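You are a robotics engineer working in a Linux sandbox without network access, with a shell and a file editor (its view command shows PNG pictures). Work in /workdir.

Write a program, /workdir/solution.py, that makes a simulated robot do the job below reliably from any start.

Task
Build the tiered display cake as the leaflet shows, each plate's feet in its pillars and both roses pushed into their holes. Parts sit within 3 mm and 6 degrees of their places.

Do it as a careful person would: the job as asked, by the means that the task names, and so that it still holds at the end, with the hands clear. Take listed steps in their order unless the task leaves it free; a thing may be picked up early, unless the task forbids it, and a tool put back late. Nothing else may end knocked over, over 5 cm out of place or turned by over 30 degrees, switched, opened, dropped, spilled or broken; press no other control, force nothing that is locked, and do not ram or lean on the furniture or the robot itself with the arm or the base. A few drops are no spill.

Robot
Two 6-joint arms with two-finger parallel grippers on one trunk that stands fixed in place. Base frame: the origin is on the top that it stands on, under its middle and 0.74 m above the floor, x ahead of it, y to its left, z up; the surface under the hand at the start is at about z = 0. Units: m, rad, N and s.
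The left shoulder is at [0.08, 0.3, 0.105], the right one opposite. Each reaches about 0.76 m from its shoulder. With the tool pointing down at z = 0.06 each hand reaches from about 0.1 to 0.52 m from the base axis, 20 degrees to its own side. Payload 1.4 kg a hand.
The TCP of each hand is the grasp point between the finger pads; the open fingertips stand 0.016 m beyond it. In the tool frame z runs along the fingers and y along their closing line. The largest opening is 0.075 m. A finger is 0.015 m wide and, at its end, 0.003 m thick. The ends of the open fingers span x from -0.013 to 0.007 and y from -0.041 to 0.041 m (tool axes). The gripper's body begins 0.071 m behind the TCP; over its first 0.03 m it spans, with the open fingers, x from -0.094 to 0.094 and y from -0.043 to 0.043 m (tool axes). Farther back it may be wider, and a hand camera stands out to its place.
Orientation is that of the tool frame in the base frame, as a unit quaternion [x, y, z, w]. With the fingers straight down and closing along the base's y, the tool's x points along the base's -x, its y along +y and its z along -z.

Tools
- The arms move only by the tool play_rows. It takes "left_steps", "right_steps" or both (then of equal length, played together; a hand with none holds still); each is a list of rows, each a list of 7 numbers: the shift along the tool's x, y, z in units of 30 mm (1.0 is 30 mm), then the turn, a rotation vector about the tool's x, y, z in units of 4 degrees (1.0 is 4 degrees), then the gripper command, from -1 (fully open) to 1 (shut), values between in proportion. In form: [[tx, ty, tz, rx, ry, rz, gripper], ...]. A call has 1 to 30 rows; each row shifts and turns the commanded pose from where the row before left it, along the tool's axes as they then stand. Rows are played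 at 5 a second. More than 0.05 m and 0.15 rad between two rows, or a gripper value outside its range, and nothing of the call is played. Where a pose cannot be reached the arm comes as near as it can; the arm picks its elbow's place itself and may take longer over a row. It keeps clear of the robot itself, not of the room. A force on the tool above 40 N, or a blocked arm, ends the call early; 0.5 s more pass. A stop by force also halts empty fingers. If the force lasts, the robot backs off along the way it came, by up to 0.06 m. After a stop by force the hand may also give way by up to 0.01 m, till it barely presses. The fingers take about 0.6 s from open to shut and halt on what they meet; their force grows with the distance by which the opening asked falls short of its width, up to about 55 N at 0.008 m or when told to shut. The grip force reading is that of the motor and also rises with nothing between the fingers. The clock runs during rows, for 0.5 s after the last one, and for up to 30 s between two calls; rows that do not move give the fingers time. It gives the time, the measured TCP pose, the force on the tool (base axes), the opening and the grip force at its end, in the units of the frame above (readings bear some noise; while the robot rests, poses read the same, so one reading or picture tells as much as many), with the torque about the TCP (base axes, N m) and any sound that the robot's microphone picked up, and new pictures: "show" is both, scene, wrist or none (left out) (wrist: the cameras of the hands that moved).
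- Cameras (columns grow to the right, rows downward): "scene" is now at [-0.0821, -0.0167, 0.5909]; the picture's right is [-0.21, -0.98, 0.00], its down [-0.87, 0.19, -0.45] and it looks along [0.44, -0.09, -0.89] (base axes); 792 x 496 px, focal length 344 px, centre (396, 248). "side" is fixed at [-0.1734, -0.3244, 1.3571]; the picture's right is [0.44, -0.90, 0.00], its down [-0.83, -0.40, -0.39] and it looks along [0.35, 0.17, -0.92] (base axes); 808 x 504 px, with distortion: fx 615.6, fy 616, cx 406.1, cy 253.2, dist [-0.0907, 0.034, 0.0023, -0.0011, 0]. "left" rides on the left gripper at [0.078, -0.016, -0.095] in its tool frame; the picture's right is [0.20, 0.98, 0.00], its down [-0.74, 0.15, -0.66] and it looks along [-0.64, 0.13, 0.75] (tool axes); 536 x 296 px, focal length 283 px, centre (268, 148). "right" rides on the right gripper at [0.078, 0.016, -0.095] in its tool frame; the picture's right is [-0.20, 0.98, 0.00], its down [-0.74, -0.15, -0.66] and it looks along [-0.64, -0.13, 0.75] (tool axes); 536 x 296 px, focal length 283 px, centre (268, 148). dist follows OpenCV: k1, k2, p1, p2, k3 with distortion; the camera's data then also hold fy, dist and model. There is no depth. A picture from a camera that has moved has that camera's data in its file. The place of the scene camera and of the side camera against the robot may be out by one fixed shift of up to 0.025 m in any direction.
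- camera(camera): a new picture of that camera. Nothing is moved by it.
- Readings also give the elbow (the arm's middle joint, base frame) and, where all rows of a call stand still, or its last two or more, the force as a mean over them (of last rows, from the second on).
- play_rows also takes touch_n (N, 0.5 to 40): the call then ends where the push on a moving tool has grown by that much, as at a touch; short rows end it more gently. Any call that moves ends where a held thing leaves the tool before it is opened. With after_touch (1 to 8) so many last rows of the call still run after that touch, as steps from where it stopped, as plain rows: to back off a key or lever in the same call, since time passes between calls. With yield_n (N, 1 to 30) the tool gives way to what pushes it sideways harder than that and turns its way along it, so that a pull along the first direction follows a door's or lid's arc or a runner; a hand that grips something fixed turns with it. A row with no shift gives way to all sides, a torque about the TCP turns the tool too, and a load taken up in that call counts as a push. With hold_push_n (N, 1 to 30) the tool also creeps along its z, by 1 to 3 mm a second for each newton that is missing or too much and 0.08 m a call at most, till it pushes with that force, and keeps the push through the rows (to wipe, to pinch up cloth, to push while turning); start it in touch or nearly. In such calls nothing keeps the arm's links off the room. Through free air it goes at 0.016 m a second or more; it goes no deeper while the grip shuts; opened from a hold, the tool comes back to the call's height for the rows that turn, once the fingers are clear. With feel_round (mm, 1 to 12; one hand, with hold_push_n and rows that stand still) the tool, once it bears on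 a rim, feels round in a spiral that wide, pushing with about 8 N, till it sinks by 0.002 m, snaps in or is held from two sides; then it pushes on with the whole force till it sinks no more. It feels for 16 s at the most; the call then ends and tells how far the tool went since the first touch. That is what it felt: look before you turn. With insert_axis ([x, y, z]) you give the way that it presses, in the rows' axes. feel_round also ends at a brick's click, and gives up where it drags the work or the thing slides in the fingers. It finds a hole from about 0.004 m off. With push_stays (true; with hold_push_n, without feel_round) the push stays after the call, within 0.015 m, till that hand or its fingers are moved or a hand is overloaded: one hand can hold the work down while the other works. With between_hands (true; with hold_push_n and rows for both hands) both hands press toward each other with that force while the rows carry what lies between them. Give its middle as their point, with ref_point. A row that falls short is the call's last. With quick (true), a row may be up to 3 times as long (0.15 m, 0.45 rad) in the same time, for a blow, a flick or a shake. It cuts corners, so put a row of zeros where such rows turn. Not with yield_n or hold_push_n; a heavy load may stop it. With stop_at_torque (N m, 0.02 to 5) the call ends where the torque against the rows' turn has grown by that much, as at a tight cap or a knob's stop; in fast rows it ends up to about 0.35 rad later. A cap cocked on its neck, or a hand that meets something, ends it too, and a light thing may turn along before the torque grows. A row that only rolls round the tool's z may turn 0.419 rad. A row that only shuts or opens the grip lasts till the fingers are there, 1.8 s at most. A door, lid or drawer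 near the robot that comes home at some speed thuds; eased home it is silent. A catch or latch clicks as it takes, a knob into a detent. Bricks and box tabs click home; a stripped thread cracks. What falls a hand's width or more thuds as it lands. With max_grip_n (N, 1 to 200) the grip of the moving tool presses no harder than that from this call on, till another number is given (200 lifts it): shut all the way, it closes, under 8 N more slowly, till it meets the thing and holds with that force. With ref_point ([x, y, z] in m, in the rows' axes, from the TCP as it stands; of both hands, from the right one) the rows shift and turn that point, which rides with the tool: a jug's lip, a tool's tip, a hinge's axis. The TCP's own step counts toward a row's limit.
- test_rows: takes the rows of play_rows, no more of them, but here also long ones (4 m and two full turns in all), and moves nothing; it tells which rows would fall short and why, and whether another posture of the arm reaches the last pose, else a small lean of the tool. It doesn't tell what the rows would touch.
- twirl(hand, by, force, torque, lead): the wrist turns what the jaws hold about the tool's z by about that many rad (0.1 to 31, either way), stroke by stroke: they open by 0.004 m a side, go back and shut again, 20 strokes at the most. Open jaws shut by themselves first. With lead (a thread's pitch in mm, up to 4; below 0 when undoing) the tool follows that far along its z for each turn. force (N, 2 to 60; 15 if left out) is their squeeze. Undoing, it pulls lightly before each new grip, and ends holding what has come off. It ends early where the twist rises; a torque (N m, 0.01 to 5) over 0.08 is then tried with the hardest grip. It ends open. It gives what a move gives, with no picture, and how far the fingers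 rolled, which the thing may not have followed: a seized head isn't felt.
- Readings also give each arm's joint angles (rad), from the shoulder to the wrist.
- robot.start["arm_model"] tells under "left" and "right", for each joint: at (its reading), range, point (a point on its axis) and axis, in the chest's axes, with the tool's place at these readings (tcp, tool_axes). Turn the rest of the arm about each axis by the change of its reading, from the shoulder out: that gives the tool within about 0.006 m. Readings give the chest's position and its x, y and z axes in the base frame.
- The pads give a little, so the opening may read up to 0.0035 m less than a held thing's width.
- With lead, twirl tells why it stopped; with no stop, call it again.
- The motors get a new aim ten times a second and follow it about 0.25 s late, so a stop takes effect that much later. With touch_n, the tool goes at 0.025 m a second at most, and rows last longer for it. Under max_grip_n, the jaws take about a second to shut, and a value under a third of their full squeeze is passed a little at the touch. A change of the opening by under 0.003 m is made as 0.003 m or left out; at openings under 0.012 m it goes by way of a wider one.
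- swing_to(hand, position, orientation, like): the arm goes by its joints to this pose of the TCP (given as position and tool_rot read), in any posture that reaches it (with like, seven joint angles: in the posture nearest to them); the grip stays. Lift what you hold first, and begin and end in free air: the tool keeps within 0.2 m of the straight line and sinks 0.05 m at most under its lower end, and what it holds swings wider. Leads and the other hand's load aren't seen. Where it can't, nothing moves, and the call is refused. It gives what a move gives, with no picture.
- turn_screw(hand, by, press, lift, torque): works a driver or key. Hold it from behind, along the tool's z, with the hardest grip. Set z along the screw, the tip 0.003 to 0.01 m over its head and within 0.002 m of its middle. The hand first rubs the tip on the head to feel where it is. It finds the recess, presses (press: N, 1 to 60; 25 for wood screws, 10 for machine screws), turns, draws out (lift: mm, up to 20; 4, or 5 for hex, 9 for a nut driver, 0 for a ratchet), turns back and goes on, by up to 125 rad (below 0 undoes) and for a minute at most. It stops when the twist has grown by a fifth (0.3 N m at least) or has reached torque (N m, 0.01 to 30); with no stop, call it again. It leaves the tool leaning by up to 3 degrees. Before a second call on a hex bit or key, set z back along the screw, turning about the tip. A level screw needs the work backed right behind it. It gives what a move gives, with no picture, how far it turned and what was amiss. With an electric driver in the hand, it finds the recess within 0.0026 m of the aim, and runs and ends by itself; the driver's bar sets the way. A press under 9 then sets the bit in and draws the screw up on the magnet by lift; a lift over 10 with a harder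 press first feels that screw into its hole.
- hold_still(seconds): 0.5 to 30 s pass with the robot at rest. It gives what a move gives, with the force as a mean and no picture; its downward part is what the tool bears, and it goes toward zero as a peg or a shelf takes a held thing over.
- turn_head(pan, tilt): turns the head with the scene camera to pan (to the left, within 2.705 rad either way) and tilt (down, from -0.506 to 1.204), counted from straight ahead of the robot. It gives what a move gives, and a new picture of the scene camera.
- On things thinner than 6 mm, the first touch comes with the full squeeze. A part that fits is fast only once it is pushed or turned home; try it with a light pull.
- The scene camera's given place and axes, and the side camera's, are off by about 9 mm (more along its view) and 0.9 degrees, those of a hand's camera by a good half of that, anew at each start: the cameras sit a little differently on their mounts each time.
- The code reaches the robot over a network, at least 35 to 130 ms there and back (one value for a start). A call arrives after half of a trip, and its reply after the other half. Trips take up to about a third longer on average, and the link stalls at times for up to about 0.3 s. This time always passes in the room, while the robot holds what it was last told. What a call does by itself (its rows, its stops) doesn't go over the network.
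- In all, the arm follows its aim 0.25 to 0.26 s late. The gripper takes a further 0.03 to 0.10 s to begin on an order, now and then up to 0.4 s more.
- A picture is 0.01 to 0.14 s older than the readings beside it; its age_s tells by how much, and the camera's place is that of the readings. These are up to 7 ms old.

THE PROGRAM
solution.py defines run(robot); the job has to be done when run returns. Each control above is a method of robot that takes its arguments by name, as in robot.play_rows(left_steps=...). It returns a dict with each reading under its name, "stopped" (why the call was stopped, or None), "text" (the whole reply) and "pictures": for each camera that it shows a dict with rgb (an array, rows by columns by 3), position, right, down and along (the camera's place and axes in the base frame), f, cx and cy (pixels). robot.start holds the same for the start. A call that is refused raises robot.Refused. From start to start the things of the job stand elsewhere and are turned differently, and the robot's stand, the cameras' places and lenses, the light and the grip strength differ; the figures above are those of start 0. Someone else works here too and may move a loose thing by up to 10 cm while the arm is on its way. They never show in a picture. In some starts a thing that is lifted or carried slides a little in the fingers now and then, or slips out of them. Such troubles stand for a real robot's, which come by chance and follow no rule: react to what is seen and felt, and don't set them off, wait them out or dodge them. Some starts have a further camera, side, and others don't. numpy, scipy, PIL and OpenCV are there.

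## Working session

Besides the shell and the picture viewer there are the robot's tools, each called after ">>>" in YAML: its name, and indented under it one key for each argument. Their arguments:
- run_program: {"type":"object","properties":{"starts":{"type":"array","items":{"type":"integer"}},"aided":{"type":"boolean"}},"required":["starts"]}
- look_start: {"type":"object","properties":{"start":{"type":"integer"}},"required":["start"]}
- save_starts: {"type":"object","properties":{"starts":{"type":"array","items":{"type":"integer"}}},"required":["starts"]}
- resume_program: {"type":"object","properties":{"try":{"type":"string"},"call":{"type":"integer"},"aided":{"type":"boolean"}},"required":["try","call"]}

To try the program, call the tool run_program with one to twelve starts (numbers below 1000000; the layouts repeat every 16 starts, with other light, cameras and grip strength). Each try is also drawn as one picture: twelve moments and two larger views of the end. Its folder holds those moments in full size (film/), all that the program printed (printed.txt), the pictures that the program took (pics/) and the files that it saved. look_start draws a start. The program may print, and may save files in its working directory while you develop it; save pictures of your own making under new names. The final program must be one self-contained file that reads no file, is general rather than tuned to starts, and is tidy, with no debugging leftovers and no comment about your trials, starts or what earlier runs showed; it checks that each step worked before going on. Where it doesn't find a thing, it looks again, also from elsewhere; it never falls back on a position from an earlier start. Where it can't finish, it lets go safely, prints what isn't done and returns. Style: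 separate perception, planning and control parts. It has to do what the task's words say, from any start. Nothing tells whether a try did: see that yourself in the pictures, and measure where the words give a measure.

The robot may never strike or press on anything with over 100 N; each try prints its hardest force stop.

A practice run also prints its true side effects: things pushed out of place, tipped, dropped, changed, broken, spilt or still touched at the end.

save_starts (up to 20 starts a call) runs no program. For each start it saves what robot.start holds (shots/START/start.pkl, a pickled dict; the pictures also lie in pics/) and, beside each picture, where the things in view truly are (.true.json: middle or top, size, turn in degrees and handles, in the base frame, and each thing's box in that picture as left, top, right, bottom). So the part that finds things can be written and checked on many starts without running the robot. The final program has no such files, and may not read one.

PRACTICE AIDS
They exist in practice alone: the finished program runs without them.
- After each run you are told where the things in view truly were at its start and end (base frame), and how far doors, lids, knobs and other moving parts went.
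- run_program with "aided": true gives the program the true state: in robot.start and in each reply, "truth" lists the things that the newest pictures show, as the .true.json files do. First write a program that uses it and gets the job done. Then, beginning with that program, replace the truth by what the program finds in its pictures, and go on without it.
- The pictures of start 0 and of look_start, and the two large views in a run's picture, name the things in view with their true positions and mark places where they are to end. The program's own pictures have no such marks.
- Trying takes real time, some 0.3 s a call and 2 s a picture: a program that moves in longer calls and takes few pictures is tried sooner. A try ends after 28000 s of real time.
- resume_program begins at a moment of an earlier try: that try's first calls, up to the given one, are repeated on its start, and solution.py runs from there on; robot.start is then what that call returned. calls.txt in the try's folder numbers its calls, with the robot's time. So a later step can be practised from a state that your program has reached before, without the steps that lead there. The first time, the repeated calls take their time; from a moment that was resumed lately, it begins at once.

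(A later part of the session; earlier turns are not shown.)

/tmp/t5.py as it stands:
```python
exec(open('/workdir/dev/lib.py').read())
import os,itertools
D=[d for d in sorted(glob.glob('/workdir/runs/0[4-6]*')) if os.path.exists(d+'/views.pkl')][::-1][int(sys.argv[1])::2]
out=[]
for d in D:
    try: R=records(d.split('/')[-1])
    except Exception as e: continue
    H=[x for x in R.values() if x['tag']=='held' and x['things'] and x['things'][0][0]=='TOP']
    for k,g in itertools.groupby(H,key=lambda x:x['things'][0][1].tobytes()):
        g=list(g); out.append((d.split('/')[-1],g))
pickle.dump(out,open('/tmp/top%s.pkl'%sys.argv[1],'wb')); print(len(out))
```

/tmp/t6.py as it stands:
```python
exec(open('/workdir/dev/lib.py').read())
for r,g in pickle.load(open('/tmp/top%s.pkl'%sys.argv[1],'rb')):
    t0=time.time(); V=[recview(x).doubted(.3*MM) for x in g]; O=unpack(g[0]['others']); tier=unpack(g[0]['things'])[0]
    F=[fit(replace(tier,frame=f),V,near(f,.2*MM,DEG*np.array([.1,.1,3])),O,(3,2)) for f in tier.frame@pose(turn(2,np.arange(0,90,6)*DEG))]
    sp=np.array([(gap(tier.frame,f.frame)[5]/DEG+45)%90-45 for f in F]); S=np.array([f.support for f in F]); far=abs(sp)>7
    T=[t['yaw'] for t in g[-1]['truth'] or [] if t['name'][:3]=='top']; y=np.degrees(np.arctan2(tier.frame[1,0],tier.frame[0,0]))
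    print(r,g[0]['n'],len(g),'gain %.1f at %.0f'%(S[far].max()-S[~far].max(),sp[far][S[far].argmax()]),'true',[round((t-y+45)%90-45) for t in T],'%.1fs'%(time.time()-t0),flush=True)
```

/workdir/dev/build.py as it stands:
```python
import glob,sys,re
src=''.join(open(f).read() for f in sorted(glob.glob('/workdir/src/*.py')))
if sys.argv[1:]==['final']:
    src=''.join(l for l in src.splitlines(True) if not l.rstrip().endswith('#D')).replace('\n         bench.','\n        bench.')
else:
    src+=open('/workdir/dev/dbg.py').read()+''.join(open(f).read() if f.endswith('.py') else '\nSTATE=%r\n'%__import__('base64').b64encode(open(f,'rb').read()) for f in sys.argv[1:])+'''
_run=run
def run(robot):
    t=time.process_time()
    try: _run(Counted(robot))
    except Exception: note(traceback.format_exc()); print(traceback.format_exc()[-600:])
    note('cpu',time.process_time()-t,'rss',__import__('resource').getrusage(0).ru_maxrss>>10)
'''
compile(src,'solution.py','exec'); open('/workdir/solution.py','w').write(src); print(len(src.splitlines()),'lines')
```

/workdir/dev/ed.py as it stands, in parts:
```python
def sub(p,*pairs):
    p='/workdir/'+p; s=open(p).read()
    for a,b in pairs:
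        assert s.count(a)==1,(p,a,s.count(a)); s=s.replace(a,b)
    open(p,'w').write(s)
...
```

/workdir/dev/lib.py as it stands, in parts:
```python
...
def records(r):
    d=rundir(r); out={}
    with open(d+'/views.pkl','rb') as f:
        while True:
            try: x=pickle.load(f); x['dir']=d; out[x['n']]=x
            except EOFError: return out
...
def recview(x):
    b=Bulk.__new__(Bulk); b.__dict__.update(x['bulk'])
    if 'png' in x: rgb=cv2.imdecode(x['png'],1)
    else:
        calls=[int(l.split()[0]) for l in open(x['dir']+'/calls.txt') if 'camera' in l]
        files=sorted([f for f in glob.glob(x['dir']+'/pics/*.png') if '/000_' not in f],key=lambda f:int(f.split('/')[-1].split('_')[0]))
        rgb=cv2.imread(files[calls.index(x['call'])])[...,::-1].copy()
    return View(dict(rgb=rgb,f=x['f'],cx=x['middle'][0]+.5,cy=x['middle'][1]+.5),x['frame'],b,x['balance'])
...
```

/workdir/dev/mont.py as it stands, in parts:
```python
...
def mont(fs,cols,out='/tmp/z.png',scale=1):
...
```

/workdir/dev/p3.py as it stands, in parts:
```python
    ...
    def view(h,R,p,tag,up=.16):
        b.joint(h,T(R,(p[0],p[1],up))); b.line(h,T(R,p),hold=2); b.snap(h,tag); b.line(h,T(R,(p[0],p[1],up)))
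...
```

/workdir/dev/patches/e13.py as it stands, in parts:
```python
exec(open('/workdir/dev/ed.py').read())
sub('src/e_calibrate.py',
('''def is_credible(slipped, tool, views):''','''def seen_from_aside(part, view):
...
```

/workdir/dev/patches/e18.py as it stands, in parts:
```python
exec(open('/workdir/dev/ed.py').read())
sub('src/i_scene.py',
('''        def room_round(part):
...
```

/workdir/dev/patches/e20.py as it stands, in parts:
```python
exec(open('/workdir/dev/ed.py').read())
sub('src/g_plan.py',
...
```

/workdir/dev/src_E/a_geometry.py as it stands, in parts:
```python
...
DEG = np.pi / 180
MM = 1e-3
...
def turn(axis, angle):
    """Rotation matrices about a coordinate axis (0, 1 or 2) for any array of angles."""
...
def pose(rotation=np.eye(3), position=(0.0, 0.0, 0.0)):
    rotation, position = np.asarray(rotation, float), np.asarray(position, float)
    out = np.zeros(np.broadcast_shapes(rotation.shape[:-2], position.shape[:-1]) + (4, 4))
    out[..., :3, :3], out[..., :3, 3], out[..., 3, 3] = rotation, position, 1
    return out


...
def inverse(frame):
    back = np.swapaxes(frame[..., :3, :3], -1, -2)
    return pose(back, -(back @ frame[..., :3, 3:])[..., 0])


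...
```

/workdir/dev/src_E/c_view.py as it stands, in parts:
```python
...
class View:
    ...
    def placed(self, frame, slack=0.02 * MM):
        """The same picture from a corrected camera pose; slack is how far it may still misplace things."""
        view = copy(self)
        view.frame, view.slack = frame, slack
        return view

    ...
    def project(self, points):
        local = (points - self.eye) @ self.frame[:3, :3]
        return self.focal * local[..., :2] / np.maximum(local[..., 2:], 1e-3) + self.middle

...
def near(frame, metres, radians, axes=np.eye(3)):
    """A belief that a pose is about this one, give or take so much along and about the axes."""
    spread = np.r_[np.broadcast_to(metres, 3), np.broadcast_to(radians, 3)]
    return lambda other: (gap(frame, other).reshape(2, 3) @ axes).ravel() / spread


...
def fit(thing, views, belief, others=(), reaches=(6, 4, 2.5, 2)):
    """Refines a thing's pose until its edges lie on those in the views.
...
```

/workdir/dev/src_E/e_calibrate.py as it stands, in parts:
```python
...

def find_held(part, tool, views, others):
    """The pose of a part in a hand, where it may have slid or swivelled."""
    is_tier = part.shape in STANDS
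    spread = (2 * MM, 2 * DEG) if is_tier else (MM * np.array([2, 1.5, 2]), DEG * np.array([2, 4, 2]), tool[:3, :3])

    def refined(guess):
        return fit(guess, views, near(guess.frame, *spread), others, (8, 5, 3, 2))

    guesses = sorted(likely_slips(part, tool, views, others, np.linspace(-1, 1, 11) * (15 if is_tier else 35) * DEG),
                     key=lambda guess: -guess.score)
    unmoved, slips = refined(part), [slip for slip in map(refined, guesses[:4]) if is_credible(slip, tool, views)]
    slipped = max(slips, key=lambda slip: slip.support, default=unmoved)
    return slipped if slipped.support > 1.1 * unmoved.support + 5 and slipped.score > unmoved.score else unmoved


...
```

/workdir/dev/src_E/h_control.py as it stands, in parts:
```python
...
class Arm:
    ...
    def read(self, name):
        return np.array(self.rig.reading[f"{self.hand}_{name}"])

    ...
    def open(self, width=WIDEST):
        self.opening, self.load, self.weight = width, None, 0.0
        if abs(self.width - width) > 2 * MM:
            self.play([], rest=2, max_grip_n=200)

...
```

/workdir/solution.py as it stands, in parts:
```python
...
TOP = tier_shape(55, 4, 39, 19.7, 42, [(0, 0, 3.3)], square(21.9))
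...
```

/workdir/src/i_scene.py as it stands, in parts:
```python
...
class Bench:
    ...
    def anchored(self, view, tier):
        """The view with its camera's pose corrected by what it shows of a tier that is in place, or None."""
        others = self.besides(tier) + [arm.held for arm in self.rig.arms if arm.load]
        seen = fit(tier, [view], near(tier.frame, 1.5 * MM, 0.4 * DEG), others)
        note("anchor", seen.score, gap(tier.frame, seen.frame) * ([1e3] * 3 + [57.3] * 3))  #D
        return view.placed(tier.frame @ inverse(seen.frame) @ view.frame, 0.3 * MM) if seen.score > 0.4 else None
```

```bash
cd /workdir; cat > /tmp/e21.py <<'E'
exec(open('/workdir/dev/ed.py').read())
sub('src/e_calibrate.py',
('''def find_held(part, tool, views, others):''','''def spun_to_fit(tier, views, others):
    """A tier turned about its axis, if the views plainly have its feet and holes elsewhere."""
    spins = [fit(replace(tier, frame=frame), views, near(frame, 0.2 * MM, DEG * np.array([0.1, 0.1, 3])), others, (3, 2))
             for frame in tier.frame @ pose(turn(2, np.arange(0, 90, 6) * DEG))]
    spun = max(spins, key=lambda spin: spin.support)
    return spun if spun.support > spins[0].support + 6 else tier


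def find_held(part, tool, views, others):'''),
('''    return slipped if slipped.support > 1.1 * unmoved.support + 5 and slipped.score > unmoved.score else unmoved
''','''    seen = slipped if slipped.support > 1.1 * unmoved.support + 5 and slipped.score > unmoved.score else unmoved
    return spun_to_fit(seen, views, others) if is_tier else seen
'''))
sub('src/i_scene.py',
('''        return view.placed(tier.frame @ inverse(seen.frame) @ view.frame, 0.3 * MM) if seen.score > 0.4 else None
''','''        shown = seen.score > 0.4 - 0.06 * self.unrest
        return view.placed(tier.frame @ inverse(seen.frame) @ view.frame, 0.3 * MM) if shown else None
'''))
E
python3 /tmp/e21.py; cp /tmp/e21.py dev/patches; cut -c1-230 runs/060_start108/log.txt | sed -n '/checkpoint 10/,$p' | grep -E "top|SETBACK" | head -14; python3 - <<'E'
exec(open('/workdir/dev/lib.py').read())
R=records('060_start108'); last=None; ims=[]
for n,x in R.items():
    T=[(t['centre'],t['tilt']) for t in x['truth'] or [] if t['name'][:3]=='top']
    if T and T!=last: print(n,x['call'],x['tag'],T); last=T
    if T and n>170 and len(ims)<4 and x['cam']!='scene':
        v=recview(x); p=v.project(np.array(T[0][0]))
        if (p>40).all() and (p<v.size-40).all(): ims.append(v.rgb); print('pic',n)
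mont(ims,2)
E
```

```text
c635 checkpoint 10 top tier 
c637 tier located < [ 0.4723 -0.3992  0.0595] tilt 0.0 az -33 s 0.06> TRUE top cake tier [0.561, -0.4, 0.006] tilt 0 yaw 161.0  #170
c639 tier located < [ 0.4741 -0.4136  0.0595] tilt 0.0 az 101 s 0.09> TRUE top cake tier [0.561, -0.4, 0.006] tilt 0 yaw 160.0  #171
c641 tier located < [ 0.4679 -0.4117  0.0595] tilt 0.0 az 168 s 0.10> TRUE top cake tier [0.561, -0.4, 0.006] tilt 0 yaw 160.0  #172
c641 SETBACK it is not where it was  
c675 SETBACK it is nowhere in sight  
c707 SETBACK it is nowhere in sight  
c734 SETBACK it is nowhere in sight  
c774 SETBACK it is nowhere in sight  
c804 SETBACK it is nowhere in sight  
c811 stock [<top tier [ 0.2594 -0.0292  0.1078] tilt 95.7 az 105 s 0.43> <red rose [0.4302 0.1723 0.0122] tilt 54.6 az 179 s 0.86>]  #240
c818 SETBACK it is not where it was  
c852 SETBACK it is nowhere in sight  
c882 SETBACK it is nowhere in sight  
1 7 cal [([0.455, -0.405, 0.06], 0)]
97 335 stock [([0.554, -0.421, 0.006], 0)]
100 339 located [([0.556, -0.418, 0.006], 0)]
101 344 hover [([0.554, -0.416, 0.005], 0)]
102 363 held [([0.555, -0.415, 0.006], 0)]
103 365 held [([0.556, -0.414, 0.006], 0)]
104 374 held [([0.556, -0.412, 0.006], 0)]
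105 377 held [([0.556, -0.413, 0.006], 0)]
106 382 held [([0.556, -0.411, 0.006], 0)]
108 399 held [([0.554, -0.411, 0.006], 0)]
110 404 held [([0.554, -0.412, 0.006], 0)]
112 418 check [([0.555, -0.411, 0.005], 0)]
113 421 stock [([0.555, -0.411, 0.006], 0)]
116 426 hover [([0.555, -0.411, 0.005], 0)]
117 442 held [([0.556, -0.408, 0.006], 0)]
120 451 held [([0.557, -0.407, 0.005], 0)]
121 452 held [([0.557, -0.408, 0.006], 0)]
122 457 check [([0.555, -0.408, 0.006], 0)]
126 465 located [([0.556, -0.408, 0.006], 0)]
127 469 hover [([0.555, -0.408, 0.006], 0)]
128 486 held [([0.555, -0.407, 0.006], 0)]
129 488 held [([0.556, -0.407, 0.006], 0)]
131 496 held [([0.555, -0.407, 0.006], 0)]
132 497 held [([0.555, -0.407, 0.005], 0)]
133 503 held [([0.556, -0.407, 0.006], 0)]
137 513 stock [([0.555, -0.407, 0.006], 0)]
140 521 hover [([0.556, -0.406, 0.006], 0)]
141 538 held [([0.56, -0.403, 0.005], 0)]
142 540 held [([0.56, -0.402, 0.006], 0)]
143 542 held [([0.56, -0.401, 0.006], 0)]
144 546 held [([0.56, -0.402, 0.006], 0)]
146 562 held [([0.56, -0.401, 0.006], 0)]
147 565 held [([0.559, -0.4, 0.006], 0)]
148 567 held [([0.558, -0.4, 0.005], 0)]
149 570 held [([0.558, -0.401, 0.005], 0)]
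150 571 held [([0.558, -0.401, 0.006], 0)]
152 574 held [([0.558, -0.4, 0.006], 0)]
153 579 check [([0.561, -0.401, 0.006], 0)]
159 601 held [([0.561, -0.402, 0.006], 0)]
160 604 held [([0.561, -0.401, 0.006], 0)]
164 619 held [([0.561, -0.4, 0.006], 0)]
pic 172
174 648 stock [([0.56, -0.399, 0.006], 0)]
pic 177
178 657 stock [([0.56, -0.4, 0.006], 0)]
180 663 stock [([0.56, -0.4, 0.005], 0)]
181 665 stock [([0.56, -0.4, 0.006], 0)]
pic 182
184 673 stock [([0.56, -0.399, 0.006], 0)]
185 675 stock [([0.56, -0.4, 0.006], 0)]
pic 185
186 678 stock [([0.561, -0.4, 0.006], 0)]
187 680 stock [([0.559, -0.4, 0.006], 0)]
188 682 stock [([0.556, -0.401, 0.005], 0)]
189 684 stock [([0.556, -0.4, 0.005], 0)]
190 686 stock [([0.556, -0.399, 0.005], 0)]
191 688 stock [([0.557, -0.399, 0.006], 0)]
192 690 stock [([0.558, -0.4, 0.006], 0)]
194 696 stock [([0.558, -0.399, 0.006], 0)]
195 700 stock [([0.557, -0.399, 0.006], 0)]
196 702 stock [([0.558, -0.398, 0.006], 0)]
199 709 stock [([0.558, -0.398, 0.005], 0)]
200 711 stock [([0.558, -0.397, 0.006], 0)]
201 713 stock [([0.558, -0.396, 0.005], 0)]
202 715 stock [([0.557, -0.396, 0.006], 0)]
204 719 stock [([0.558, -0.397, 0.006], 0)]
206 724 stock [([0.559, -0.397, 0.006], 0)]
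209 730 stock [([0.558, -0.397, 0.006], 0)]
210 732 stock [([0.558, -0.396, 0.006], 0)]
211 734 stock [([0.557, -0.396, 0.006], 0)]
212 737 stock [([0.557, -0.398, 0.006], 0)]
213 740 stock [([0.556, -0.397, 0.006], 0)]
217 749 stock [([0.556, -0.396, 0.006], 0)]
220 756 stock [([0.555, -0.396, 0.006], 0)]
221 761 stock [([0.554, -0.397, 0.006], 0)]
222 766 stock [([0.555, -0.396, 0.006], 0)]
223 769 stock [([0.554, -0.396, 0.006], 0)]
224 774 stock [([0.555, -0.396, 0.005], 0)]
225 776 stock [([0.555, -0.396, 0.006], 0)]
226 778 stock [([0.553, -0.394, 0.006], 0)]
227 780 stock [([0.549, -0.395, 0.005], 0)]
228 782 stock [([0.548, -0.396, 0.005], 0)]
229 785 stock [([0.551, -0.397, 0.006], 0)]
230 788 stock [([0.551, -0.398, 0.005], 0)]
231 791 stock [([0.549, -0.394, 0.006], 0)]
232 793 stock [([0.549, -0.395, 0.006], 0)]
233 796 stock [([0.549, -0.394, 0.006], 0)]
235 800 stock [([0.549, -0.395, 0.006], 0)]
236 802 stock [([0.549, -0.394, 0.006], 0)]
237 804 stock [([0.55, -0.394, 0.006], 0)]
238 807 stock [([0.55, -0.395, 0.006], 0)]
239 809 stock [([0.551, -0.394, 0.006], 0)]
240 811 stock [([0.551, -0.392, 0.006], 0)]
241 813 stock [([0.552, -0.392, 0.006], 0)]
242 816 stock [([0.551, -0.39, 0.006], 0)]
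246 826 stock [([0.549, -0.389, 0.006], 0)]
249 832 stock [([0.55, -0.389, 0.006], 0)]
250 834 stock [([0.549, -0.389, 0.006], 0)]
253 842 stock [([0.55, -0.389, 0.006], 0)]
255 848 stock [([0.549, -0.389, 0.006], 0)]
256 850 stock [([0.549, -0.389, 0.005], 0)]
257 852 stock [([0.55, -0.389, 0.006], 0)]
259 857 stock [([0.548, -0.39, 0.005], 0)]
260 859 stock [([0.548, -0.39, 0.006], 0)]
262 863 stock [([0.549, -0.39, 0.006], 0)]
263 865 stock [([0.548, -0.39, 0.006], 0)]
264 867 stock [([0.549, -0.389, 0.006], 0)]
265 872 stock [([0.547, -0.389, 0.006], 0)]
268 878 stock [([0.549, -0.388, 0.006], 0)]
269 880 stock [([0.551, -0.387, 0.005], 0)]
270 882 stock [([0.554, -0.385, 0.005], 0)]
271 885 stock [([0.555, -0.385, 0.006], 0)]
272 887 stock [([0.553, -0.383, 0.006], 0)]
273 889 stock [([0.554, -0.383, 0.006], 0)]
277 899 stock [([0.554, -0.383, 0.005], 0)]
278 902 stock [([0.557, -0.383, 0.006], 0)]
279 904 stock [([0.558, -0.383, 0.006], 0)]
280 907 stock [([0.558, -0.382, 0.006], 0)]
283 916 stock [([0.558, -0.383, 0.006], 0)]
284 918 stock [([0.558, -0.382, 0.006], 0)]
285 920 stock [([0.557, -0.382, 0.006], 0)]
286 922 stock [([0.556, -0.383, 0.006], 0)]
287 925 stock [([0.556, -0.381, 0.006], 0)]
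288 928 stock [([0.555, -0.381, 0.006], 0)]
290 933 stock [([0.554, -0.38, 0.006], 0)]
291 936 stock [([0.555, -0.38, 0.006], 0)]
293 941 stock [([0.555, -0.379, 0.005], 0)]
294 943 stock [([0.555, -0.379, 0.006], 0)]
295 946 stock [([0.554, -0.38, 0.006], 0)]
298 953 stock [([0.554, -0.381, 0.005], 0)]
299 956 stock [([0.554, -0.381, 0.006], 0)]
302 962 stock [([0.551, -0.381, 0.006], 0)]
303 966 stock [([0.551, -0.38, 0.006], 0)]
304 970 stock [([0.551, -0.378, 0.006], 0)]
307 978 stock [([0.552, -0.379, 0.005], 0)]
308 980 stock [([0.551, -0.38, 0.006], 0)]
310 985 stock [([0.55, -0.382, 0.006], 0)]
311 987 stock [([0.55, -0.384, 0.006], 0)]
312 989 stock [([0.549, -0.384, 0.005], 0)]
313 991 stock [([0.549, -0.384, 0.006], 0)]
318 1002 stock [([0.55, -0.384, 0.006], 0)]
319 1005 stock [([0.547, -0.383, 0.006], 0)]
320 1008 stock [([0.545, -0.381, 0.006], 0)]
322 1014 stock [([0.544, -0.381, 0.006], 0)]
323 1016 stock [([0.545, -0.381, 0.006], 0)]
326 1022 stock [([0.545, -0.38, 0.006], 0)]
327 1024 stock [([0.545, -0.381, 0.006], 0)]
329 1028 stock [([0.545, -0.38, 0.006], 0)]
330 1031 stock [([0.547, -0.379, 0.006], 0)]
331 1033 stock [([0.547, -0.38, 0.006], 0)]
332 1036 stock [([0.547, -0.379, 0.006], 0)]
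333 1038 stock [([0.549, -0.378, 0.006], 0)]
336 1045 stock [([0.548, -0.378, 0.006], 0)]
341 1055 stock [([0.548, -0.378, 0.005], 0)]
342 1057 stock [([0.548, -0.378, 0.006], 0)]
345 1063 stock [([0.548, -0.379, 0.006], 0)]
346 1065 stock [([0.546, -0.376, 0.006], 0)]
```

View /tmp/z.png

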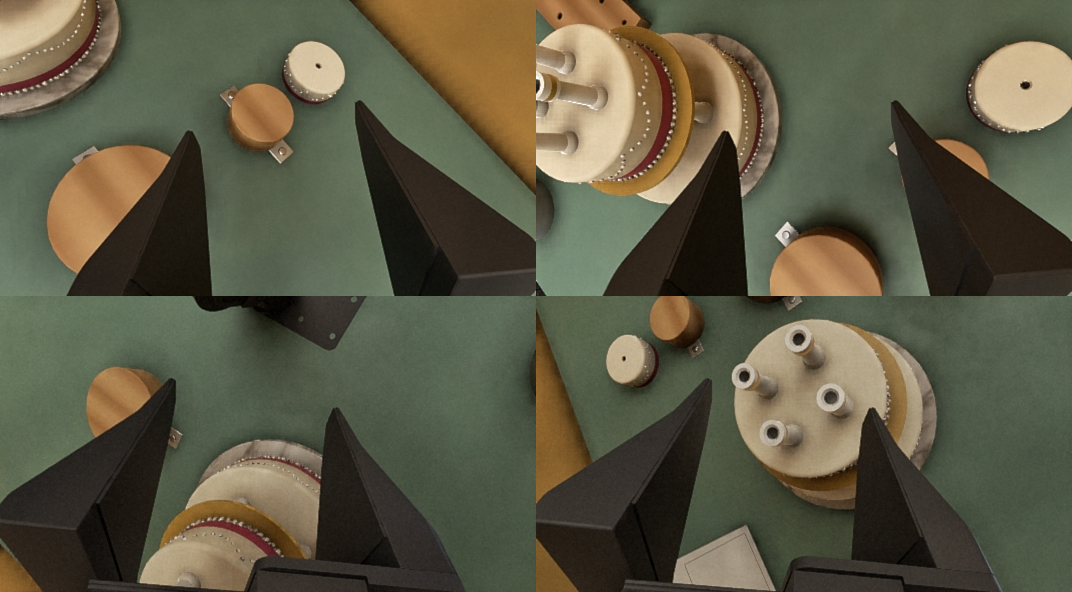

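```bash
cd /workdir; sed -i "s/=='TOP'/=='MIDDLE'/" /tmp/t5.py; sed -i "s/=='top'/=='mid'/" /tmp/t6.py; python3 /tmp/t5.py 0 & python3 /tmp/t5.py 1; wait; (timeout 400 python3 /tmp/t6.py 0 > /tmp/o1 2>&1 &  timeout 400 python3 /tmp/t6.py 1 > /tmp/o2 2>&1; wait); cat /tmp/o1 /tmp/o2 | sort -k5 -g -r | head -5; python3 dev/build.py runs/060_start111/state_0609.pkl
```

```text
169
168
040_start53 96 2 gain 12.4 at 26 true [] 0.3s
044_start73 104 2 gain 4.6 at -25 true [] 0.3s
056_start89 51 2 gain 4.0 at 30 true [1] 0.3s
053_start102 110 2 gain 3.5 at -38 true [1] 0.3s
052_start101 102 2 gain 3.4 at -12 true [-4] 0.3s
2567 lines
```

>>> resume_program:
  try: "060_start111"
  call: 609
  aided: true

```text
start 111: the program ran to its end; ended at 1654 s after 122 calls; force stops 0; side effects: none; picture: runs/061_start111/film.png
truly, at the start (base frame, m): middle cake tier middle [0.29, -0.4, 0.063], turned -90.0 degrees; top cake tier middle [0.455, -0.405, 0.06], turned -90.0 degrees; tall pillar middle [0.205, 0.119, 0.011], turned 102.0 degrees; short pillar middle [0.38, 0.308, 0.009], turned -92.0 degrees; tall pillar middle [0.414, 0.123, 0.011], turned -85.0 degrees; short pillar middle [0.116, 0.059, 0.009], turned -57.0 degrees; tall pillar middle [0.424, 0.101, 0.032], turned 42.0 degrees; short pillar middle [0.391, 0.041, 0.009], turned 108.0 degrees; tall pillar middle [0.123, 0.142, 0.032], turned -78.0 degrees; short pillar middle [0.383, 0.2, 0.009], turned -46.0 degrees; pink sugar rose middle [0.416, 0.187, 0.013], turned 114.0 degrees; red sugar rose middle [0.41, 0.262, 0.019], turned -169.0 degrees; bottom cake tier middle [0.31, -0.15, 0.032], turned -90.0 degrees; leaflet middle [0.577, 0.167, 0.133], turned -83.0 degrees
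truly, at the end (base frame, m): middle cake tier middle [0.31, -0.149, 0.135], turned -90.0 degrees; top cake tier middle [0.309, -0.15, 0.22], turned 90.0 degrees; tall pillar middle [0.273, -0.113, 0.083], turned -137.0 degrees; short pillar middle [0.288, -0.127, 0.176], turned -28.0 degrees; tall pillar middle [0.273, -0.186, 0.083], turned -157.0 degrees; short pillar middle [0.331, -0.127, 0.176], turned -10.0 degrees; tall pillar middle [0.347, -0.113, 0.083], turned 52.0 degrees; short pillar middle [0.332, -0.171, 0.176], turned 7.0 degrees; tall pillar middle [0.347, -0.186, 0.083], turned -29.0 degrees; short pillar middle [0.288, -0.171, 0.176], turned -131.0 degrees; pink sugar rose middle [0.31, -0.15, 0.07], turned -143.0 degrees; red sugar rose middle [0.309, -0.15, 0.25], turned -159.0 degrees; bottom cake tier middle [0.31, -0.15, 0.032], turned -90.0 degrees; leaflet middle [0.577, 0.167, 0.133], turned -83.0 degrees
top tier: it is not where it was
```

```bash
cd /workdir; cat > /tmp/e22.py <<'E'
exec(open('/workdir/dev/ed.py').read())
sub('src/e_calibrate.py',
('''    """A tier turned about its axis, if the views plainly have its feet and holes elsewhere."""
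    spins = [fit(replace(tier, frame=frame), views, near(frame, 0.2 * MM, DEG * np.array([0.1, 0.1, 3])), others, (3, 2))
''','''    """Only its feet show which way the top tier faces. Turns it, if the views plainly have them elsewhere."""
    spread = 0.2 * MM, DEG * np.array([0.1, 0.1, 3])
    spins = [fit(replace(tier, frame=frame), views, near(frame, *spread), others, (3, 2))
'''),
('''others) if is_tier else seen''','''others) if part.shape is TOP else seen'''))
E
python3 /tmp/e22.py; cp /tmp/e22.py dev/patches; python3 dev/build.py final; python3 dev/names.py | grep -E "undefined|unused (globals|member)"; awk 'length>120' solution.py; python3 dev/build.py; rm -rf dev/src_E; cp -r src dev/src_E
```

```text
2470 lines
unused globals {'run'}
2566 lines
```

>>> run_program:
  starts: [116,118,119,120,121,122,123,124,125,133]

```text
start 116: the program ran to its end; ended at 1326 s after 634 calls; force stops 0; side effects: none; picture: runs/062_start116/film.png
truly, at the start (base frame, m): middle cake tier middle [0.29, -0.4, 0.063], turned -90.0 degrees; top cake tier middle [0.455, -0.405, 0.06], turned -90.0 degrees; tall pillar middle [0.119, -0.025, 0.032], turned -166.0 degrees; short pillar middle [0.239, 0.084, 0.009], turned -148.0 degrees; tall pillar middle [0.466, 0.129, 0.032], turned -18.0 degrees; short pillar middle [0.424, 0.188, 0.009], turned -33.0 degrees; tall pillar middle [0.425, 0.303, 0.032], turned -7.0 degrees; short pillar middle [0.12, 0.118, 0.009], turned -15.0 degrees; tall pillar middle [0.466, -0.053, 0.032], turned -178.0 degrees; short pillar middle [0.333, 0.292, 0.009], turned -150.0 degrees; pink sugar rose middle [0.248, -0.008, 0.013], turned 30.0 degrees; red sugar rose middle [0.193, 0.253, 0.019], turned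 -144.0 degrees; bottom cake tier middle [0.31, -0.15, 0.032], turned -90.0 degrees; leaflet middle [0.6, 0.072, 0.133], turned -90.0 degrees
truly, at the end (base frame, m): middle cake tier middle [0.309, -0.15, 0.135], turned -90.0 degrees; top cake tier middle [0.31, -0.149, 0.22], turned -90.0 degrees; tall pillar middle [0.347, -0.186, 0.083], turned 149.0 degrees; short pillar middle [0.287, -0.127, 0.176], turned 90.0 degrees; tall pillar middle [0.273, -0.113, 0.083], turned -116.0 degrees; short pillar middle [0.332, -0.127, 0.176], turned -20.0 degrees; tall pillar middle [0.347, -0.113, 0.083], turned -97.0 degrees; short pillar middle [0.331, -0.171, 0.176], turned -31.0 degrees; tall pillar middle [0.273, -0.187, 0.083], turned -179.0 degrees; short pillar middle [0.287, -0.171, 0.176], turned 24.0 degrees; pink sugar rose middle [0.31, -0.15, 0.07], turned -96.0 degrees; red sugar rose middle [0.31, -0.149, 0.25], turned -167.0 degrees; bottom cake tier middle [0.31, -0.15, 0.032], turned -90.0 degrees

start 118: the program ran to its end; ended at 1537 s after 790 calls; force stops 0; side effects: none; picture: runs/062_start118/film.png
truly, at the start (base frame, m): middle cake tier middle [0.29, -0.45, 0.063], turned -90.0 degrees; top cake tier middle [0.455, -0.455, 0.06], turned -90.0 degrees; tall pillar middle [0.134, 0.028, 0.032], turned 113.0 degrees; short pillar middle [0.333, 0.308, 0.009], turned -151.0 degrees; tall pillar middle [0.413, 0.137, 0.032], turned -141.0 degrees; short pillar middle [0.195, -0.033, 0.009], turned 25.0 degrees; tall pillar middle [0.296, 0.268, 0.011], turned 175.0 degrees; short pillar middle [0.197, 0.098, 0.009], turned 174.0 degrees; tall pillar middle [0.118, 0.205, 0.032], turned -74.0 degrees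; short pillar middle [0.407, -0.017, 0.009], turned -52.0 degrees; pink sugar rose middle [0.202, 0.17, 0.019], turned -132.0 degrees; red sugar rose middle [0.397, 0.065, 0.019], turned -177.0 degrees; bottom cake tier middle [0.31, -0.2, 0.032], turned -90.0 degrees; leaflet middle [0.566, 0.125, 0.133], turned -94.0 degrees
truly, at the end (base frame, m): middle cake tier middle [0.311, -0.201, 0.135], turned -90.0 degrees; top cake tier middle [0.311, -0.2, 0.22], turned -90.0 degrees; tall pillar middle [0.347, -0.163, 0.083], turned 53.0 degrees; short pillar middle [0.333, -0.222, 0.176], turned -30.0 degrees; tall pillar middle [0.274, -0.237, 0.083], turned -121.0 degrees; short pillar middle [0.333, -0.179, 0.176], turned 47.0 degrees; tall pillar middle [0.274, -0.164, 0.083], turned -28.0 degrees; short pillar middle [0.289, -0.179, 0.176], turned -19.0 degrees; tall pillar middle [0.347, -0.237, 0.083], turned -144.0 degrees; short pillar middle [0.289, -0.222, 0.176], turned 54.0 degrees; pink sugar rose middle [0.31, -0.2, 0.07], turned -153.0 degrees; red sugar rose middle [0.31, -0.2, 0.25], turned 135.0 degrees; bottom cake tier middle [0.31, -0.2, 0.032], turned -90.0 degrees; leaflet middle [0.566, 0.125, 0.133], turned -94.0 degrees
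short pillar: it is no longer where it was
short pillar: it does not go into its seat
short pillar: it does not go into its seat
short pillar: it does not go into its seat

start 119: the program ran to its end; ended at 1394 s after 669 calls; force stops 0; side effects: none; picture: runs/062_start119/film.png
truly, at the start (base frame, m): middle cake tier middle [0.29, -0.3, 0.063], turned -90.0 degrees; top cake tier middle [0.455, -0.305, 0.06], turned -90.0 degrees; tall pillar middle [0.421, 0.132, 0.032], turned 97.0 degrees; short pillar middle [0.201, 0.188, 0.009], turned 178.0 degrees; tall pillar middle [0.156, 0.184, 0.032], turned -37.0 degrees; short pillar middle [0.148, 0.28, 0.009], turned -130.0 degrees; tall pillar middle [0.421, 0.295, 0.011], turned -104.0 degrees; short pillar middle [0.438, 0.342, 0.009], turned 163.0 degrees; tall pillar middle [0.425, 0.201, 0.032], turned 160.0 degrees; short pillar middle [0.168, 0.109, 0.009], turned -86.0 degrees; red sugar rose middle [0.406, 0.269, 0.013], turned -156.0 degrees; leaflet middle [0.59, 0.172, 0.133], turned -84.0 degrees; bottom cake tier middle [0.31, -0.05, 0.032], turned -90.0 degrees
truly, at the end (base frame, m): middle cake tier middle [0.31, -0.051, 0.135], turned -89.0 degrees; top cake tier middle [0.311, -0.05, 0.22], turned -89.0 degrees; tall pillar middle [0.347, -0.087, 0.083], turned -13.0 degrees; short pillar middle [0.289, -0.073, 0.176], turned 18.0 degrees; tall pillar middle [0.273, -0.087, 0.083], turned -17.0 degrees; short pillar middle [0.332, -0.073, 0.176], turned 141.0 degrees; tall pillar middle [0.273, -0.014, 0.083], turned -164.0 degrees; short pillar middle [0.288, -0.029, 0.176], turned -4.0 degrees; tall pillar middle [0.347, -0.014, 0.083], turned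 130.0 degrees; short pillar middle [0.332, -0.029, 0.176], turned -10.0 degrees; red sugar rose middle [0.311, -0.05, 0.25], turned 15.0 degrees; bottom cake tier middle [0.31, -0.05, 0.032], turned -90.0 degrees; leaflet middle [0.59, 0.172, 0.133], turned -84.0 degrees
pink rose: it is no longer where it was

start 120: the program ran to its end; ended at 1281 s after 630 calls; force stops 0; side effects: none; picture: runs/062_start120/film.png
truly, at the start (base frame, m): middle cake tier middle [0.29, -0.4, 0.063], turned -90.0 degrees; top cake tier middle [0.455, -0.405, 0.06], turned -90.0 degrees; tall pillar middle [0.192, 0.196, 0.032], turned -58.0 degrees; short pillar middle [0.254, 0.291, 0.009], turned -20.0 degrees; tall pillar middle [0.144, 0.233, 0.011], turned 94.0 degrees; short pillar middle [0.158, 0.122, 0.009], turned -30.0 degrees; tall pillar middle [0.346, 0.377, 0.032], turned -79.0 degrees; short pillar middle [0.33, -0.007, 0.009], turned -95.0 degrees; tall pillar middle [0.457, -0.194, 0.032], turned 80.0 degrees; short pillar middle [0.417, 0.017, 0.009], turned 30.0 degrees; pink sugar rose middle [0.402, 0.314, 0.019], turned -77.0 degrees; red sugar rose middle [0.424, 0.242, 0.019], turned -108.0 degrees; bottom cake tier middle [0.31, -0.15, 0.032], turned -90.0 degrees; leaflet middle [0.578, 0.122, 0.133], turned -93.0 degrees
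truly, at the end (base frame, m): middle cake tier middle [0.309, -0.15, 0.135], turned -90.0 degrees; top cake tier middle [0.31, -0.15, 0.22], turned -90.0 degrees; tall pillar middle [0.273, -0.187, 0.083], turned -48.0 degrees; short pillar middle [0.288, -0.172, 0.176], turned 42.0 degrees; tall pillar middle [0.347, -0.114, 0.083], turned -51.0 degrees; short pillar middle [0.331, -0.172, 0.176], turned -37.0 degrees; tall pillar middle [0.347, -0.187, 0.083], turned 180.0 degrees; short pillar middle [0.288, -0.128, 0.176], turned 41.0 degrees; tall pillar middle [0.273, -0.114, 0.083], turned 151.0 degrees; short pillar middle [0.331, -0.128, 0.176], turned -11.0 degrees; pink sugar rose middle [0.31, -0.149, 0.07], turned 143.0 degrees; red sugar rose middle [0.31, -0.15, 0.25], turned -88.0 degrees; bottom cake tier middle [0.31, -0.15, 0.032], turned -90.0 degrees; leaflet middle [0.578, 0.122, 0.133], turned -93.0 degrees

start 121: the program ran to its end; ended at 1571 s after 727 calls; force stops 0; side effects: none; picture: runs/062_start121/film.png
truly, at the start (base frame, m): middle cake tier middle [0.29, -0.4, 0.063], turned -90.0 degrees; top cake tier middle [0.455, -0.405, 0.06], turned -90.0 degrees; tall pillar middle [0.175, 0.045, 0.032], turned 180.0 degrees; short pillar middle [0.146, 0.144, 0.009], turned -144.0 degrees; tall pillar middle [0.142, 0.318, 0.032], turned -71.0 degrees; short pillar middle [0.423, 0.197, 0.009], turned 47.0 degrees; tall pillar middle [0.13, 0.214, 0.032], turned -20.0 degrees; short pillar middle [0.415, 0.023, 0.009], turned -79.0 degrees; tall pillar middle [0.501, -0.098, 0.032], turned -47.0 degrees; short pillar middle [0.297, 0.312, 0.009], turned 115.0 degrees; pink sugar rose middle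 [0.41, 0.119, 0.019], turned -94.0 degrees; red sugar rose middle [0.518, -0.304, 0.019], turned 54.0 degrees; bottom cake tier middle [0.31, -0.15, 0.032], turned -90.0 degrees; leaflet middle [0.587, 0.151, 0.133], turned -96.0 degrees
truly, at the end (base frame, m): middle cake tier middle [0.31, -0.15, 0.135], turned -90.0 degrees; top cake tier middle [0.311, -0.149, 0.22], turned -91.0 degrees; tall pillar middle [0.274, -0.113, 0.083], turned 69.0 degrees; short pillar middle [0.332, -0.172, 0.176], turned -110.0 degrees; tall pillar middle [0.347, -0.113, 0.083], turned -92.0 degrees; short pillar middle [0.333, -0.128, 0.176], turned -29.0 degrees; tall pillar middle [0.347, -0.187, 0.083], turned -65.0 degrees; short pillar middle [0.288, -0.171, 0.176], turned 139.0 degrees; tall pillar middle [0.273, -0.186, 0.083], turned 2.0 degrees; short pillar middle [0.289, -0.127, 0.176], turned -20.0 degrees; pink sugar rose middle [0.31, -0.15, 0.07], turned 4.0 degrees; red sugar rose middle [0.311, -0.149, 0.25], turned 73.0 degrees; bottom cake tier middle [0.31, -0.15, 0.032], turned -90.0 degrees; leaflet middle [0.587, 0.151, 0.133], turned -96.0 degrees
red rose: it is nowhere in sight

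start 122: the program ran to its end; ended at 1388 s after 639 calls; force stops 0; side effects: none; picture: runs/062_start122/film.png
truly, at the start (base frame, m): middle cake tier middle [0.29, -0.3, 0.063], turned -90.0 degrees; top cake tier middle [0.455, -0.305, 0.06], turned -90.0 degrees; tall pillar middle [0.103, 0.061, 0.032], turned -42.0 degrees; short pillar middle [0.154, 0.433, 0.009], turned 15.0 degrees; tall pillar middle [0.408, 0.108, 0.011], turned -92.0 degrees; short pillar middle [0.203, 0.266, 0.009], turned 4.0 degrees; tall pillar middle [0.247, 0.08, 0.011], turned 126.0 degrees; short pillar middle [0.231, 0.144, 0.009], turned -39.0 degrees; tall pillar middle [0.398, 0.38, 0.032], turned -130.0 degrees; short pillar middle [0.316, 0.41, 0.009], turned -170.0 degrees; pink sugar rose middle [0.42, 0.166, 0.019], turned 85.0 degrees; red sugar rose middle [0.175, 0.161, 0.019], turned 126.0 degrees; leaflet middle [0.561, 0.204, 0.133], turned -89.0 degrees; bottom cake tier middle [0.31, -0.05, 0.032], turned -90.0 degrees
truly, at the end (base frame, m): middle cake tier middle [0.311, -0.051, 0.135], turned -90.0 degrees; top cake tier middle [0.311, -0.05, 0.22], turned -90.0 degrees; tall pillar middle [0.347, -0.087, 0.083], turned -82.0 degrees; short pillar middle [0.334, -0.072, 0.176], turned -21.0 degrees; tall pillar middle [0.274, -0.087, 0.083], turned -27.0 degrees; short pillar middle [0.29, -0.072, 0.176], turned 3.0 degrees; tall pillar middle [0.274, -0.014, 0.083], turned -82.0 degrees; short pillar middle [0.289, -0.028, 0.176], turned -13.0 degrees; tall pillar middle [0.347, -0.014, 0.083], turned 130.0 degrees; short pillar middle [0.334, -0.028, 0.176], turned 16.0 degrees; pink sugar rose middle [0.31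, -0.05, 0.07], turned 26.0 degrees; red sugar rose middle [0.31, -0.05, 0.25], turned 95.0 degrees; leaflet middle [0.561, 0.204, 0.133], turned -89.0 degrees; bottom cake tier middle [0.31, -0.05, 0.032], turned -90.0 degrees
tall pillar: it is no longer where it was
middle tier: the left hand cannot get to it

start 123: the program ran to its end; ended at 1279 s after 620 calls; force stops 0; side effects: none; picture: runs/062_start123/film.png
truly, at the start (base frame, m): middle cake tier middle [0.29, -0.3, 0.063], turned -90.0 degrees; top cake tier middle [0.455, -0.305, 0.06], turned -90.0 degrees; tall pillar middle [0.424, 0.193, 0.032], turned 142.0 degrees; short pillar middle [0.479, 0.415, 0.009], turned -136.0 degrees; tall pillar middle [0.396, 0.136, 0.032], turned 122.0 degrees; short pillar middle [0.164, 0.08, 0.009], turned -171.0 degrees; tall pillar middle [0.189, 0.405, 0.032], turned -1.0 degrees; short pillar middle [0.363, 0.448, 0.009], turned 176.0 degrees; tall pillar middle [0.234, 0.269, 0.032], turned 133.0 degrees; short pillar middle [0.39, 0.265, 0.009], turned 119.0 degrees; pink sugar rose middle [0.419, 0.328, 0.019], turned -34.0 degrees; red sugar rose middle [0.134, 0.002, 0.019], turned -139.0 degrees; leaflet middle [0.582, 0.143, 0.133], turned -82.0 degrees; bottom cake tier middle [0.31, -0.05, 0.032], turned -90.0 degrees
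truly, at the end (base frame, m): middle cake tier middle [0.311, -0.049, 0.135], turned -90.0 degrees; top cake tier middle [0.31, -0.049, 0.22], turned -90.0 degrees; tall pillar middle [0.347, -0.013, 0.083], turned 42.0 degrees; short pillar middle [0.333, -0.027, 0.176], turned -30.0 degrees; tall pillar middle [0.274, -0.087, 0.083], turned 53.0 degrees; short pillar middle [0.289, -0.071, 0.176], turned 153.0 degrees; tall pillar middle [0.347, -0.087, 0.083], turned 168.0 degrees; short pillar middle [0.333, -0.071, 0.176], turned -20.0 degrees; tall pillar middle [0.274, -0.013, 0.083], turned -9.0 degrees; short pillar middle [0.289, -0.028, 0.176], turned 63.0 degrees; pink sugar rose middle [0.31, -0.049, 0.07], turned -95.0 degrees; red sugar rose middle [0.31, -0.05, 0.25], turned 170.0 degrees; bottom cake tier middle [0.31, -0.05, 0.032], turned -90.0 degrees; leaflet middle [0.582, 0.143, 0.133], turned -82.0 degrees

start 124: the program ran to its end; ended at 1508 s after 722 calls; force stops 0; side effects: none; picture: runs/062_start124/film.png
truly, at the start (base frame, m): middle cake tier middle [0.29, -0.4, 0.063], turned -90.0 degrees; top cake tier middle [0.455, -0.405, 0.06], turned -90.0 degrees; tall pillar middle [0.177, 0.099, 0.032], turned 41.0 degrees; short pillar middle [0.413, 0.035, 0.009], turned 2.0 degrees; tall pillar middle [0.433, 0.097, 0.032], turned 116.0 degrees; short pillar middle [0.399, 0.332, 0.009], turned 68.0 degrees; tall pillar middle [0.108, 0.193, 0.032], turned 130.0 degrees; short pillar middle [0.177, 0.289, 0.009], turned -144.0 degrees; tall pillar middle [0.425, 0.224, 0.032], turned -166.0 degrees; short pillar middle [0.248, 0.34, 0.009], turned -46.0 degrees; pink sugar rose middle [0.207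, 0.074, 0.019], turned -172.0 degrees; red sugar rose middle [0.412, 0.169, 0.019], turned -172.0 degrees; bottom cake tier middle [0.31, -0.15, 0.032], turned -90.0 degrees; leaflet middle [0.594, 0.126, 0.133], turned -90.0 degrees
truly, at the end (base frame, m): middle cake tier middle [0.309, -0.15, 0.135], turned -90.0 degrees; top cake tier middle [0.309, -0.15, 0.22], turned -90.0 degrees; tall pillar middle [0.347, -0.113, 0.083], turned 173.0 degrees; short pillar middle [0.287, -0.128, 0.176], turned 34.0 degrees; tall pillar middle [0.273, -0.187, 0.083], turned -173.0 degrees; short pillar middle [0.288, -0.172, 0.176], turned 49.0 degrees; tall pillar middle [0.347, -0.187, 0.083], turned 71.0 degrees; short pillar middle [0.331, -0.128, 0.176], turned -51.0 degrees; tall pillar middle [0.273, -0.113, 0.083], turned 114.0 degrees; short pillar middle [0.331, -0.172, 0.176], turned -109.0 degrees; pink sugar rose middle [0.31, -0.15, 0.07], turned -25.0 degrees; red sugar rose middle [0.309, -0.15, 0.25], turned 38.0 degrees; bottom cake tier middle [0.31, -0.15, 0.032], turned -90.0 degrees; leaflet middle [0.594, 0.126, 0.133], turned -90.0 degrees
middle tier: the bottom tier is not seen where it was

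start 125: the program ran to its end; ended at 1449 s after 728 calls; force stops 0; side effects: none; picture: runs/062_start125/film.png
truly, at the start (base frame, m): middle cake tier middle [0.29, -0.4, 0.063], turned -90.0 degrees; top cake tier middle [0.455, -0.405, 0.06], turned -90.0 degrees; tall pillar middle [0.292, 0.308, 0.032], turned -88.0 degrees; short pillar middle [0.294, -0.025, 0.013], turned -137.0 degrees; tall pillar middle [0.405, 0.099, 0.032], turned -67.0 degrees; short pillar middle [0.178, 0.062, 0.009], turned 165.0 degrees; tall pillar middle [0.123, 0.162, 0.032], turned 77.0 degrees; short pillar middle [0.123, 0.094, 0.009], turned 19.0 degrees; tall pillar middle [0.116, -0.093, 0.032], turned -153.0 degrees; short pillar middle [0.153, -0.024, 0.009], turned 154.0 degrees; pink sugar rose middle [0.398, 0.187, 0.016], turned -116.0 degrees; red sugar rose middle [0.407, 0.335, 0.019], turned 42.0 degrees; bottom cake tier middle [0.31, -0.15, 0.032], turned -90.0 degrees; leaflet middle [0.568, 0.028, 0.133], turned -85.0 degrees
truly, at the end (base frame, m): middle cake tier middle [0.31, -0.151, 0.135], turned -91.0 degrees; top cake tier middle [0.309, -0.15, 0.22], turned -90.0 degrees; tall pillar middle [0.273, -0.187, 0.083], turned 146.0 degrees; short pillar middle [0.289, -0.129, 0.176], turned -123.0 degrees; tall pillar middle [0.273, -0.114, 0.083], turned -69.0 degrees; short pillar middle [0.288, -0.173, 0.176], turned -20.0 degrees; tall pillar middle [0.347, -0.114, 0.083], turned 67.0 degrees; short pillar middle [0.332, -0.129, 0.176], turned -20.0 degrees; tall pillar middle [0.347, -0.187, 0.083], turned 146.0 degrees; short pillar middle [0.332, -0.173, 0.176], turned 150.0 degrees; pink sugar rose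 middle [0.309, -0.151, 0.07], turned -156.0 degrees; red sugar rose middle [0.309, -0.15, 0.25], turned 2.0 degrees; bottom cake tier middle [0.31, -0.15, 0.032], turned -90.0 degrees
pink rose: it does not sit in its place

start 133: the program ran to its end; ended at 1415 s after 688 calls; force stops 0; side effects: none; picture: runs/062_start133/film.png
truly, at the start (base frame, m): middle cake tier middle [0.29, -0.5, 0.063], turned -90.0 degrees; top cake tier middle [0.455, -0.505, 0.06], turned -90.0 degrees; tall pillar middle [0.197, 0.114, 0.032], turned -85.0 degrees; short pillar middle [0.139, -0.032, 0.009], turned -143.0 degrees; tall pillar middle [0.127, 0.128, 0.032], turned -76.0 degrees; short pillar middle [0.422, -0.072, 0.009], turned 96.0 degrees; tall pillar middle [0.194, -0.085, 0.032], turned 91.0 degrees; short pillar middle [0.413, 0.014, 0.009], turned -5.0 degrees; tall pillar middle [0.451, 0.115, 0.032], turned 84.0 degrees; short pillar middle [0.244, -0.021, 0.009], turned 9.0 degrees; pink sugar rose middle [0.203, 0.239, 0.019], turned -154.0 degrees; red sugar rose middle [0.472, -0.411, 0.019], turned 115.0 degrees; bottom cake tier middle [0.31, -0.25, 0.032], turned -90.0 degrees; leaflet middle [0.589, 0.042, 0.133], turned -92.0 degrees
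truly, at the end (base frame, m): middle cake tier middle [0.31, -0.249, 0.135], turned -90.0 degrees; top cake tier middle [0.311, -0.25, 0.22], turned -90.0 degrees; tall pillar middle [0.347, -0.213, 0.083], turned -43.0 degrees; short pillar middle [0.333, -0.271, 0.176], turned 130.0 degrees; tall pillar middle [0.347, -0.286, 0.083], turned -77.0 degrees; short pillar middle [0.333, -0.227, 0.176], turned 169.0 degrees; tall pillar middle [0.273, -0.287, 0.083], turned 170.0 degrees; short pillar middle [0.289, -0.271, 0.176], turned 50.0 degrees; tall pillar middle [0.273, -0.213, 0.083], turned 3.0 degrees; short pillar middle [0.289, -0.227, 0.176], turned -178.0 degrees; pink sugar rose middle [0.31, -0.25, 0.07], turned 176.0 degrees; red sugar rose middle [0.311, -0.25, 0.25], turned 144.0 degrees; bottom cake tier middle [0.31, -0.25, 0.032], turned -90.0 degrees
middle tier: the left arm's move ended early: out of reach
middle tier: the left arm's move ended early: out of reach
middle tier: the left arm's move ended early: out of reach
```

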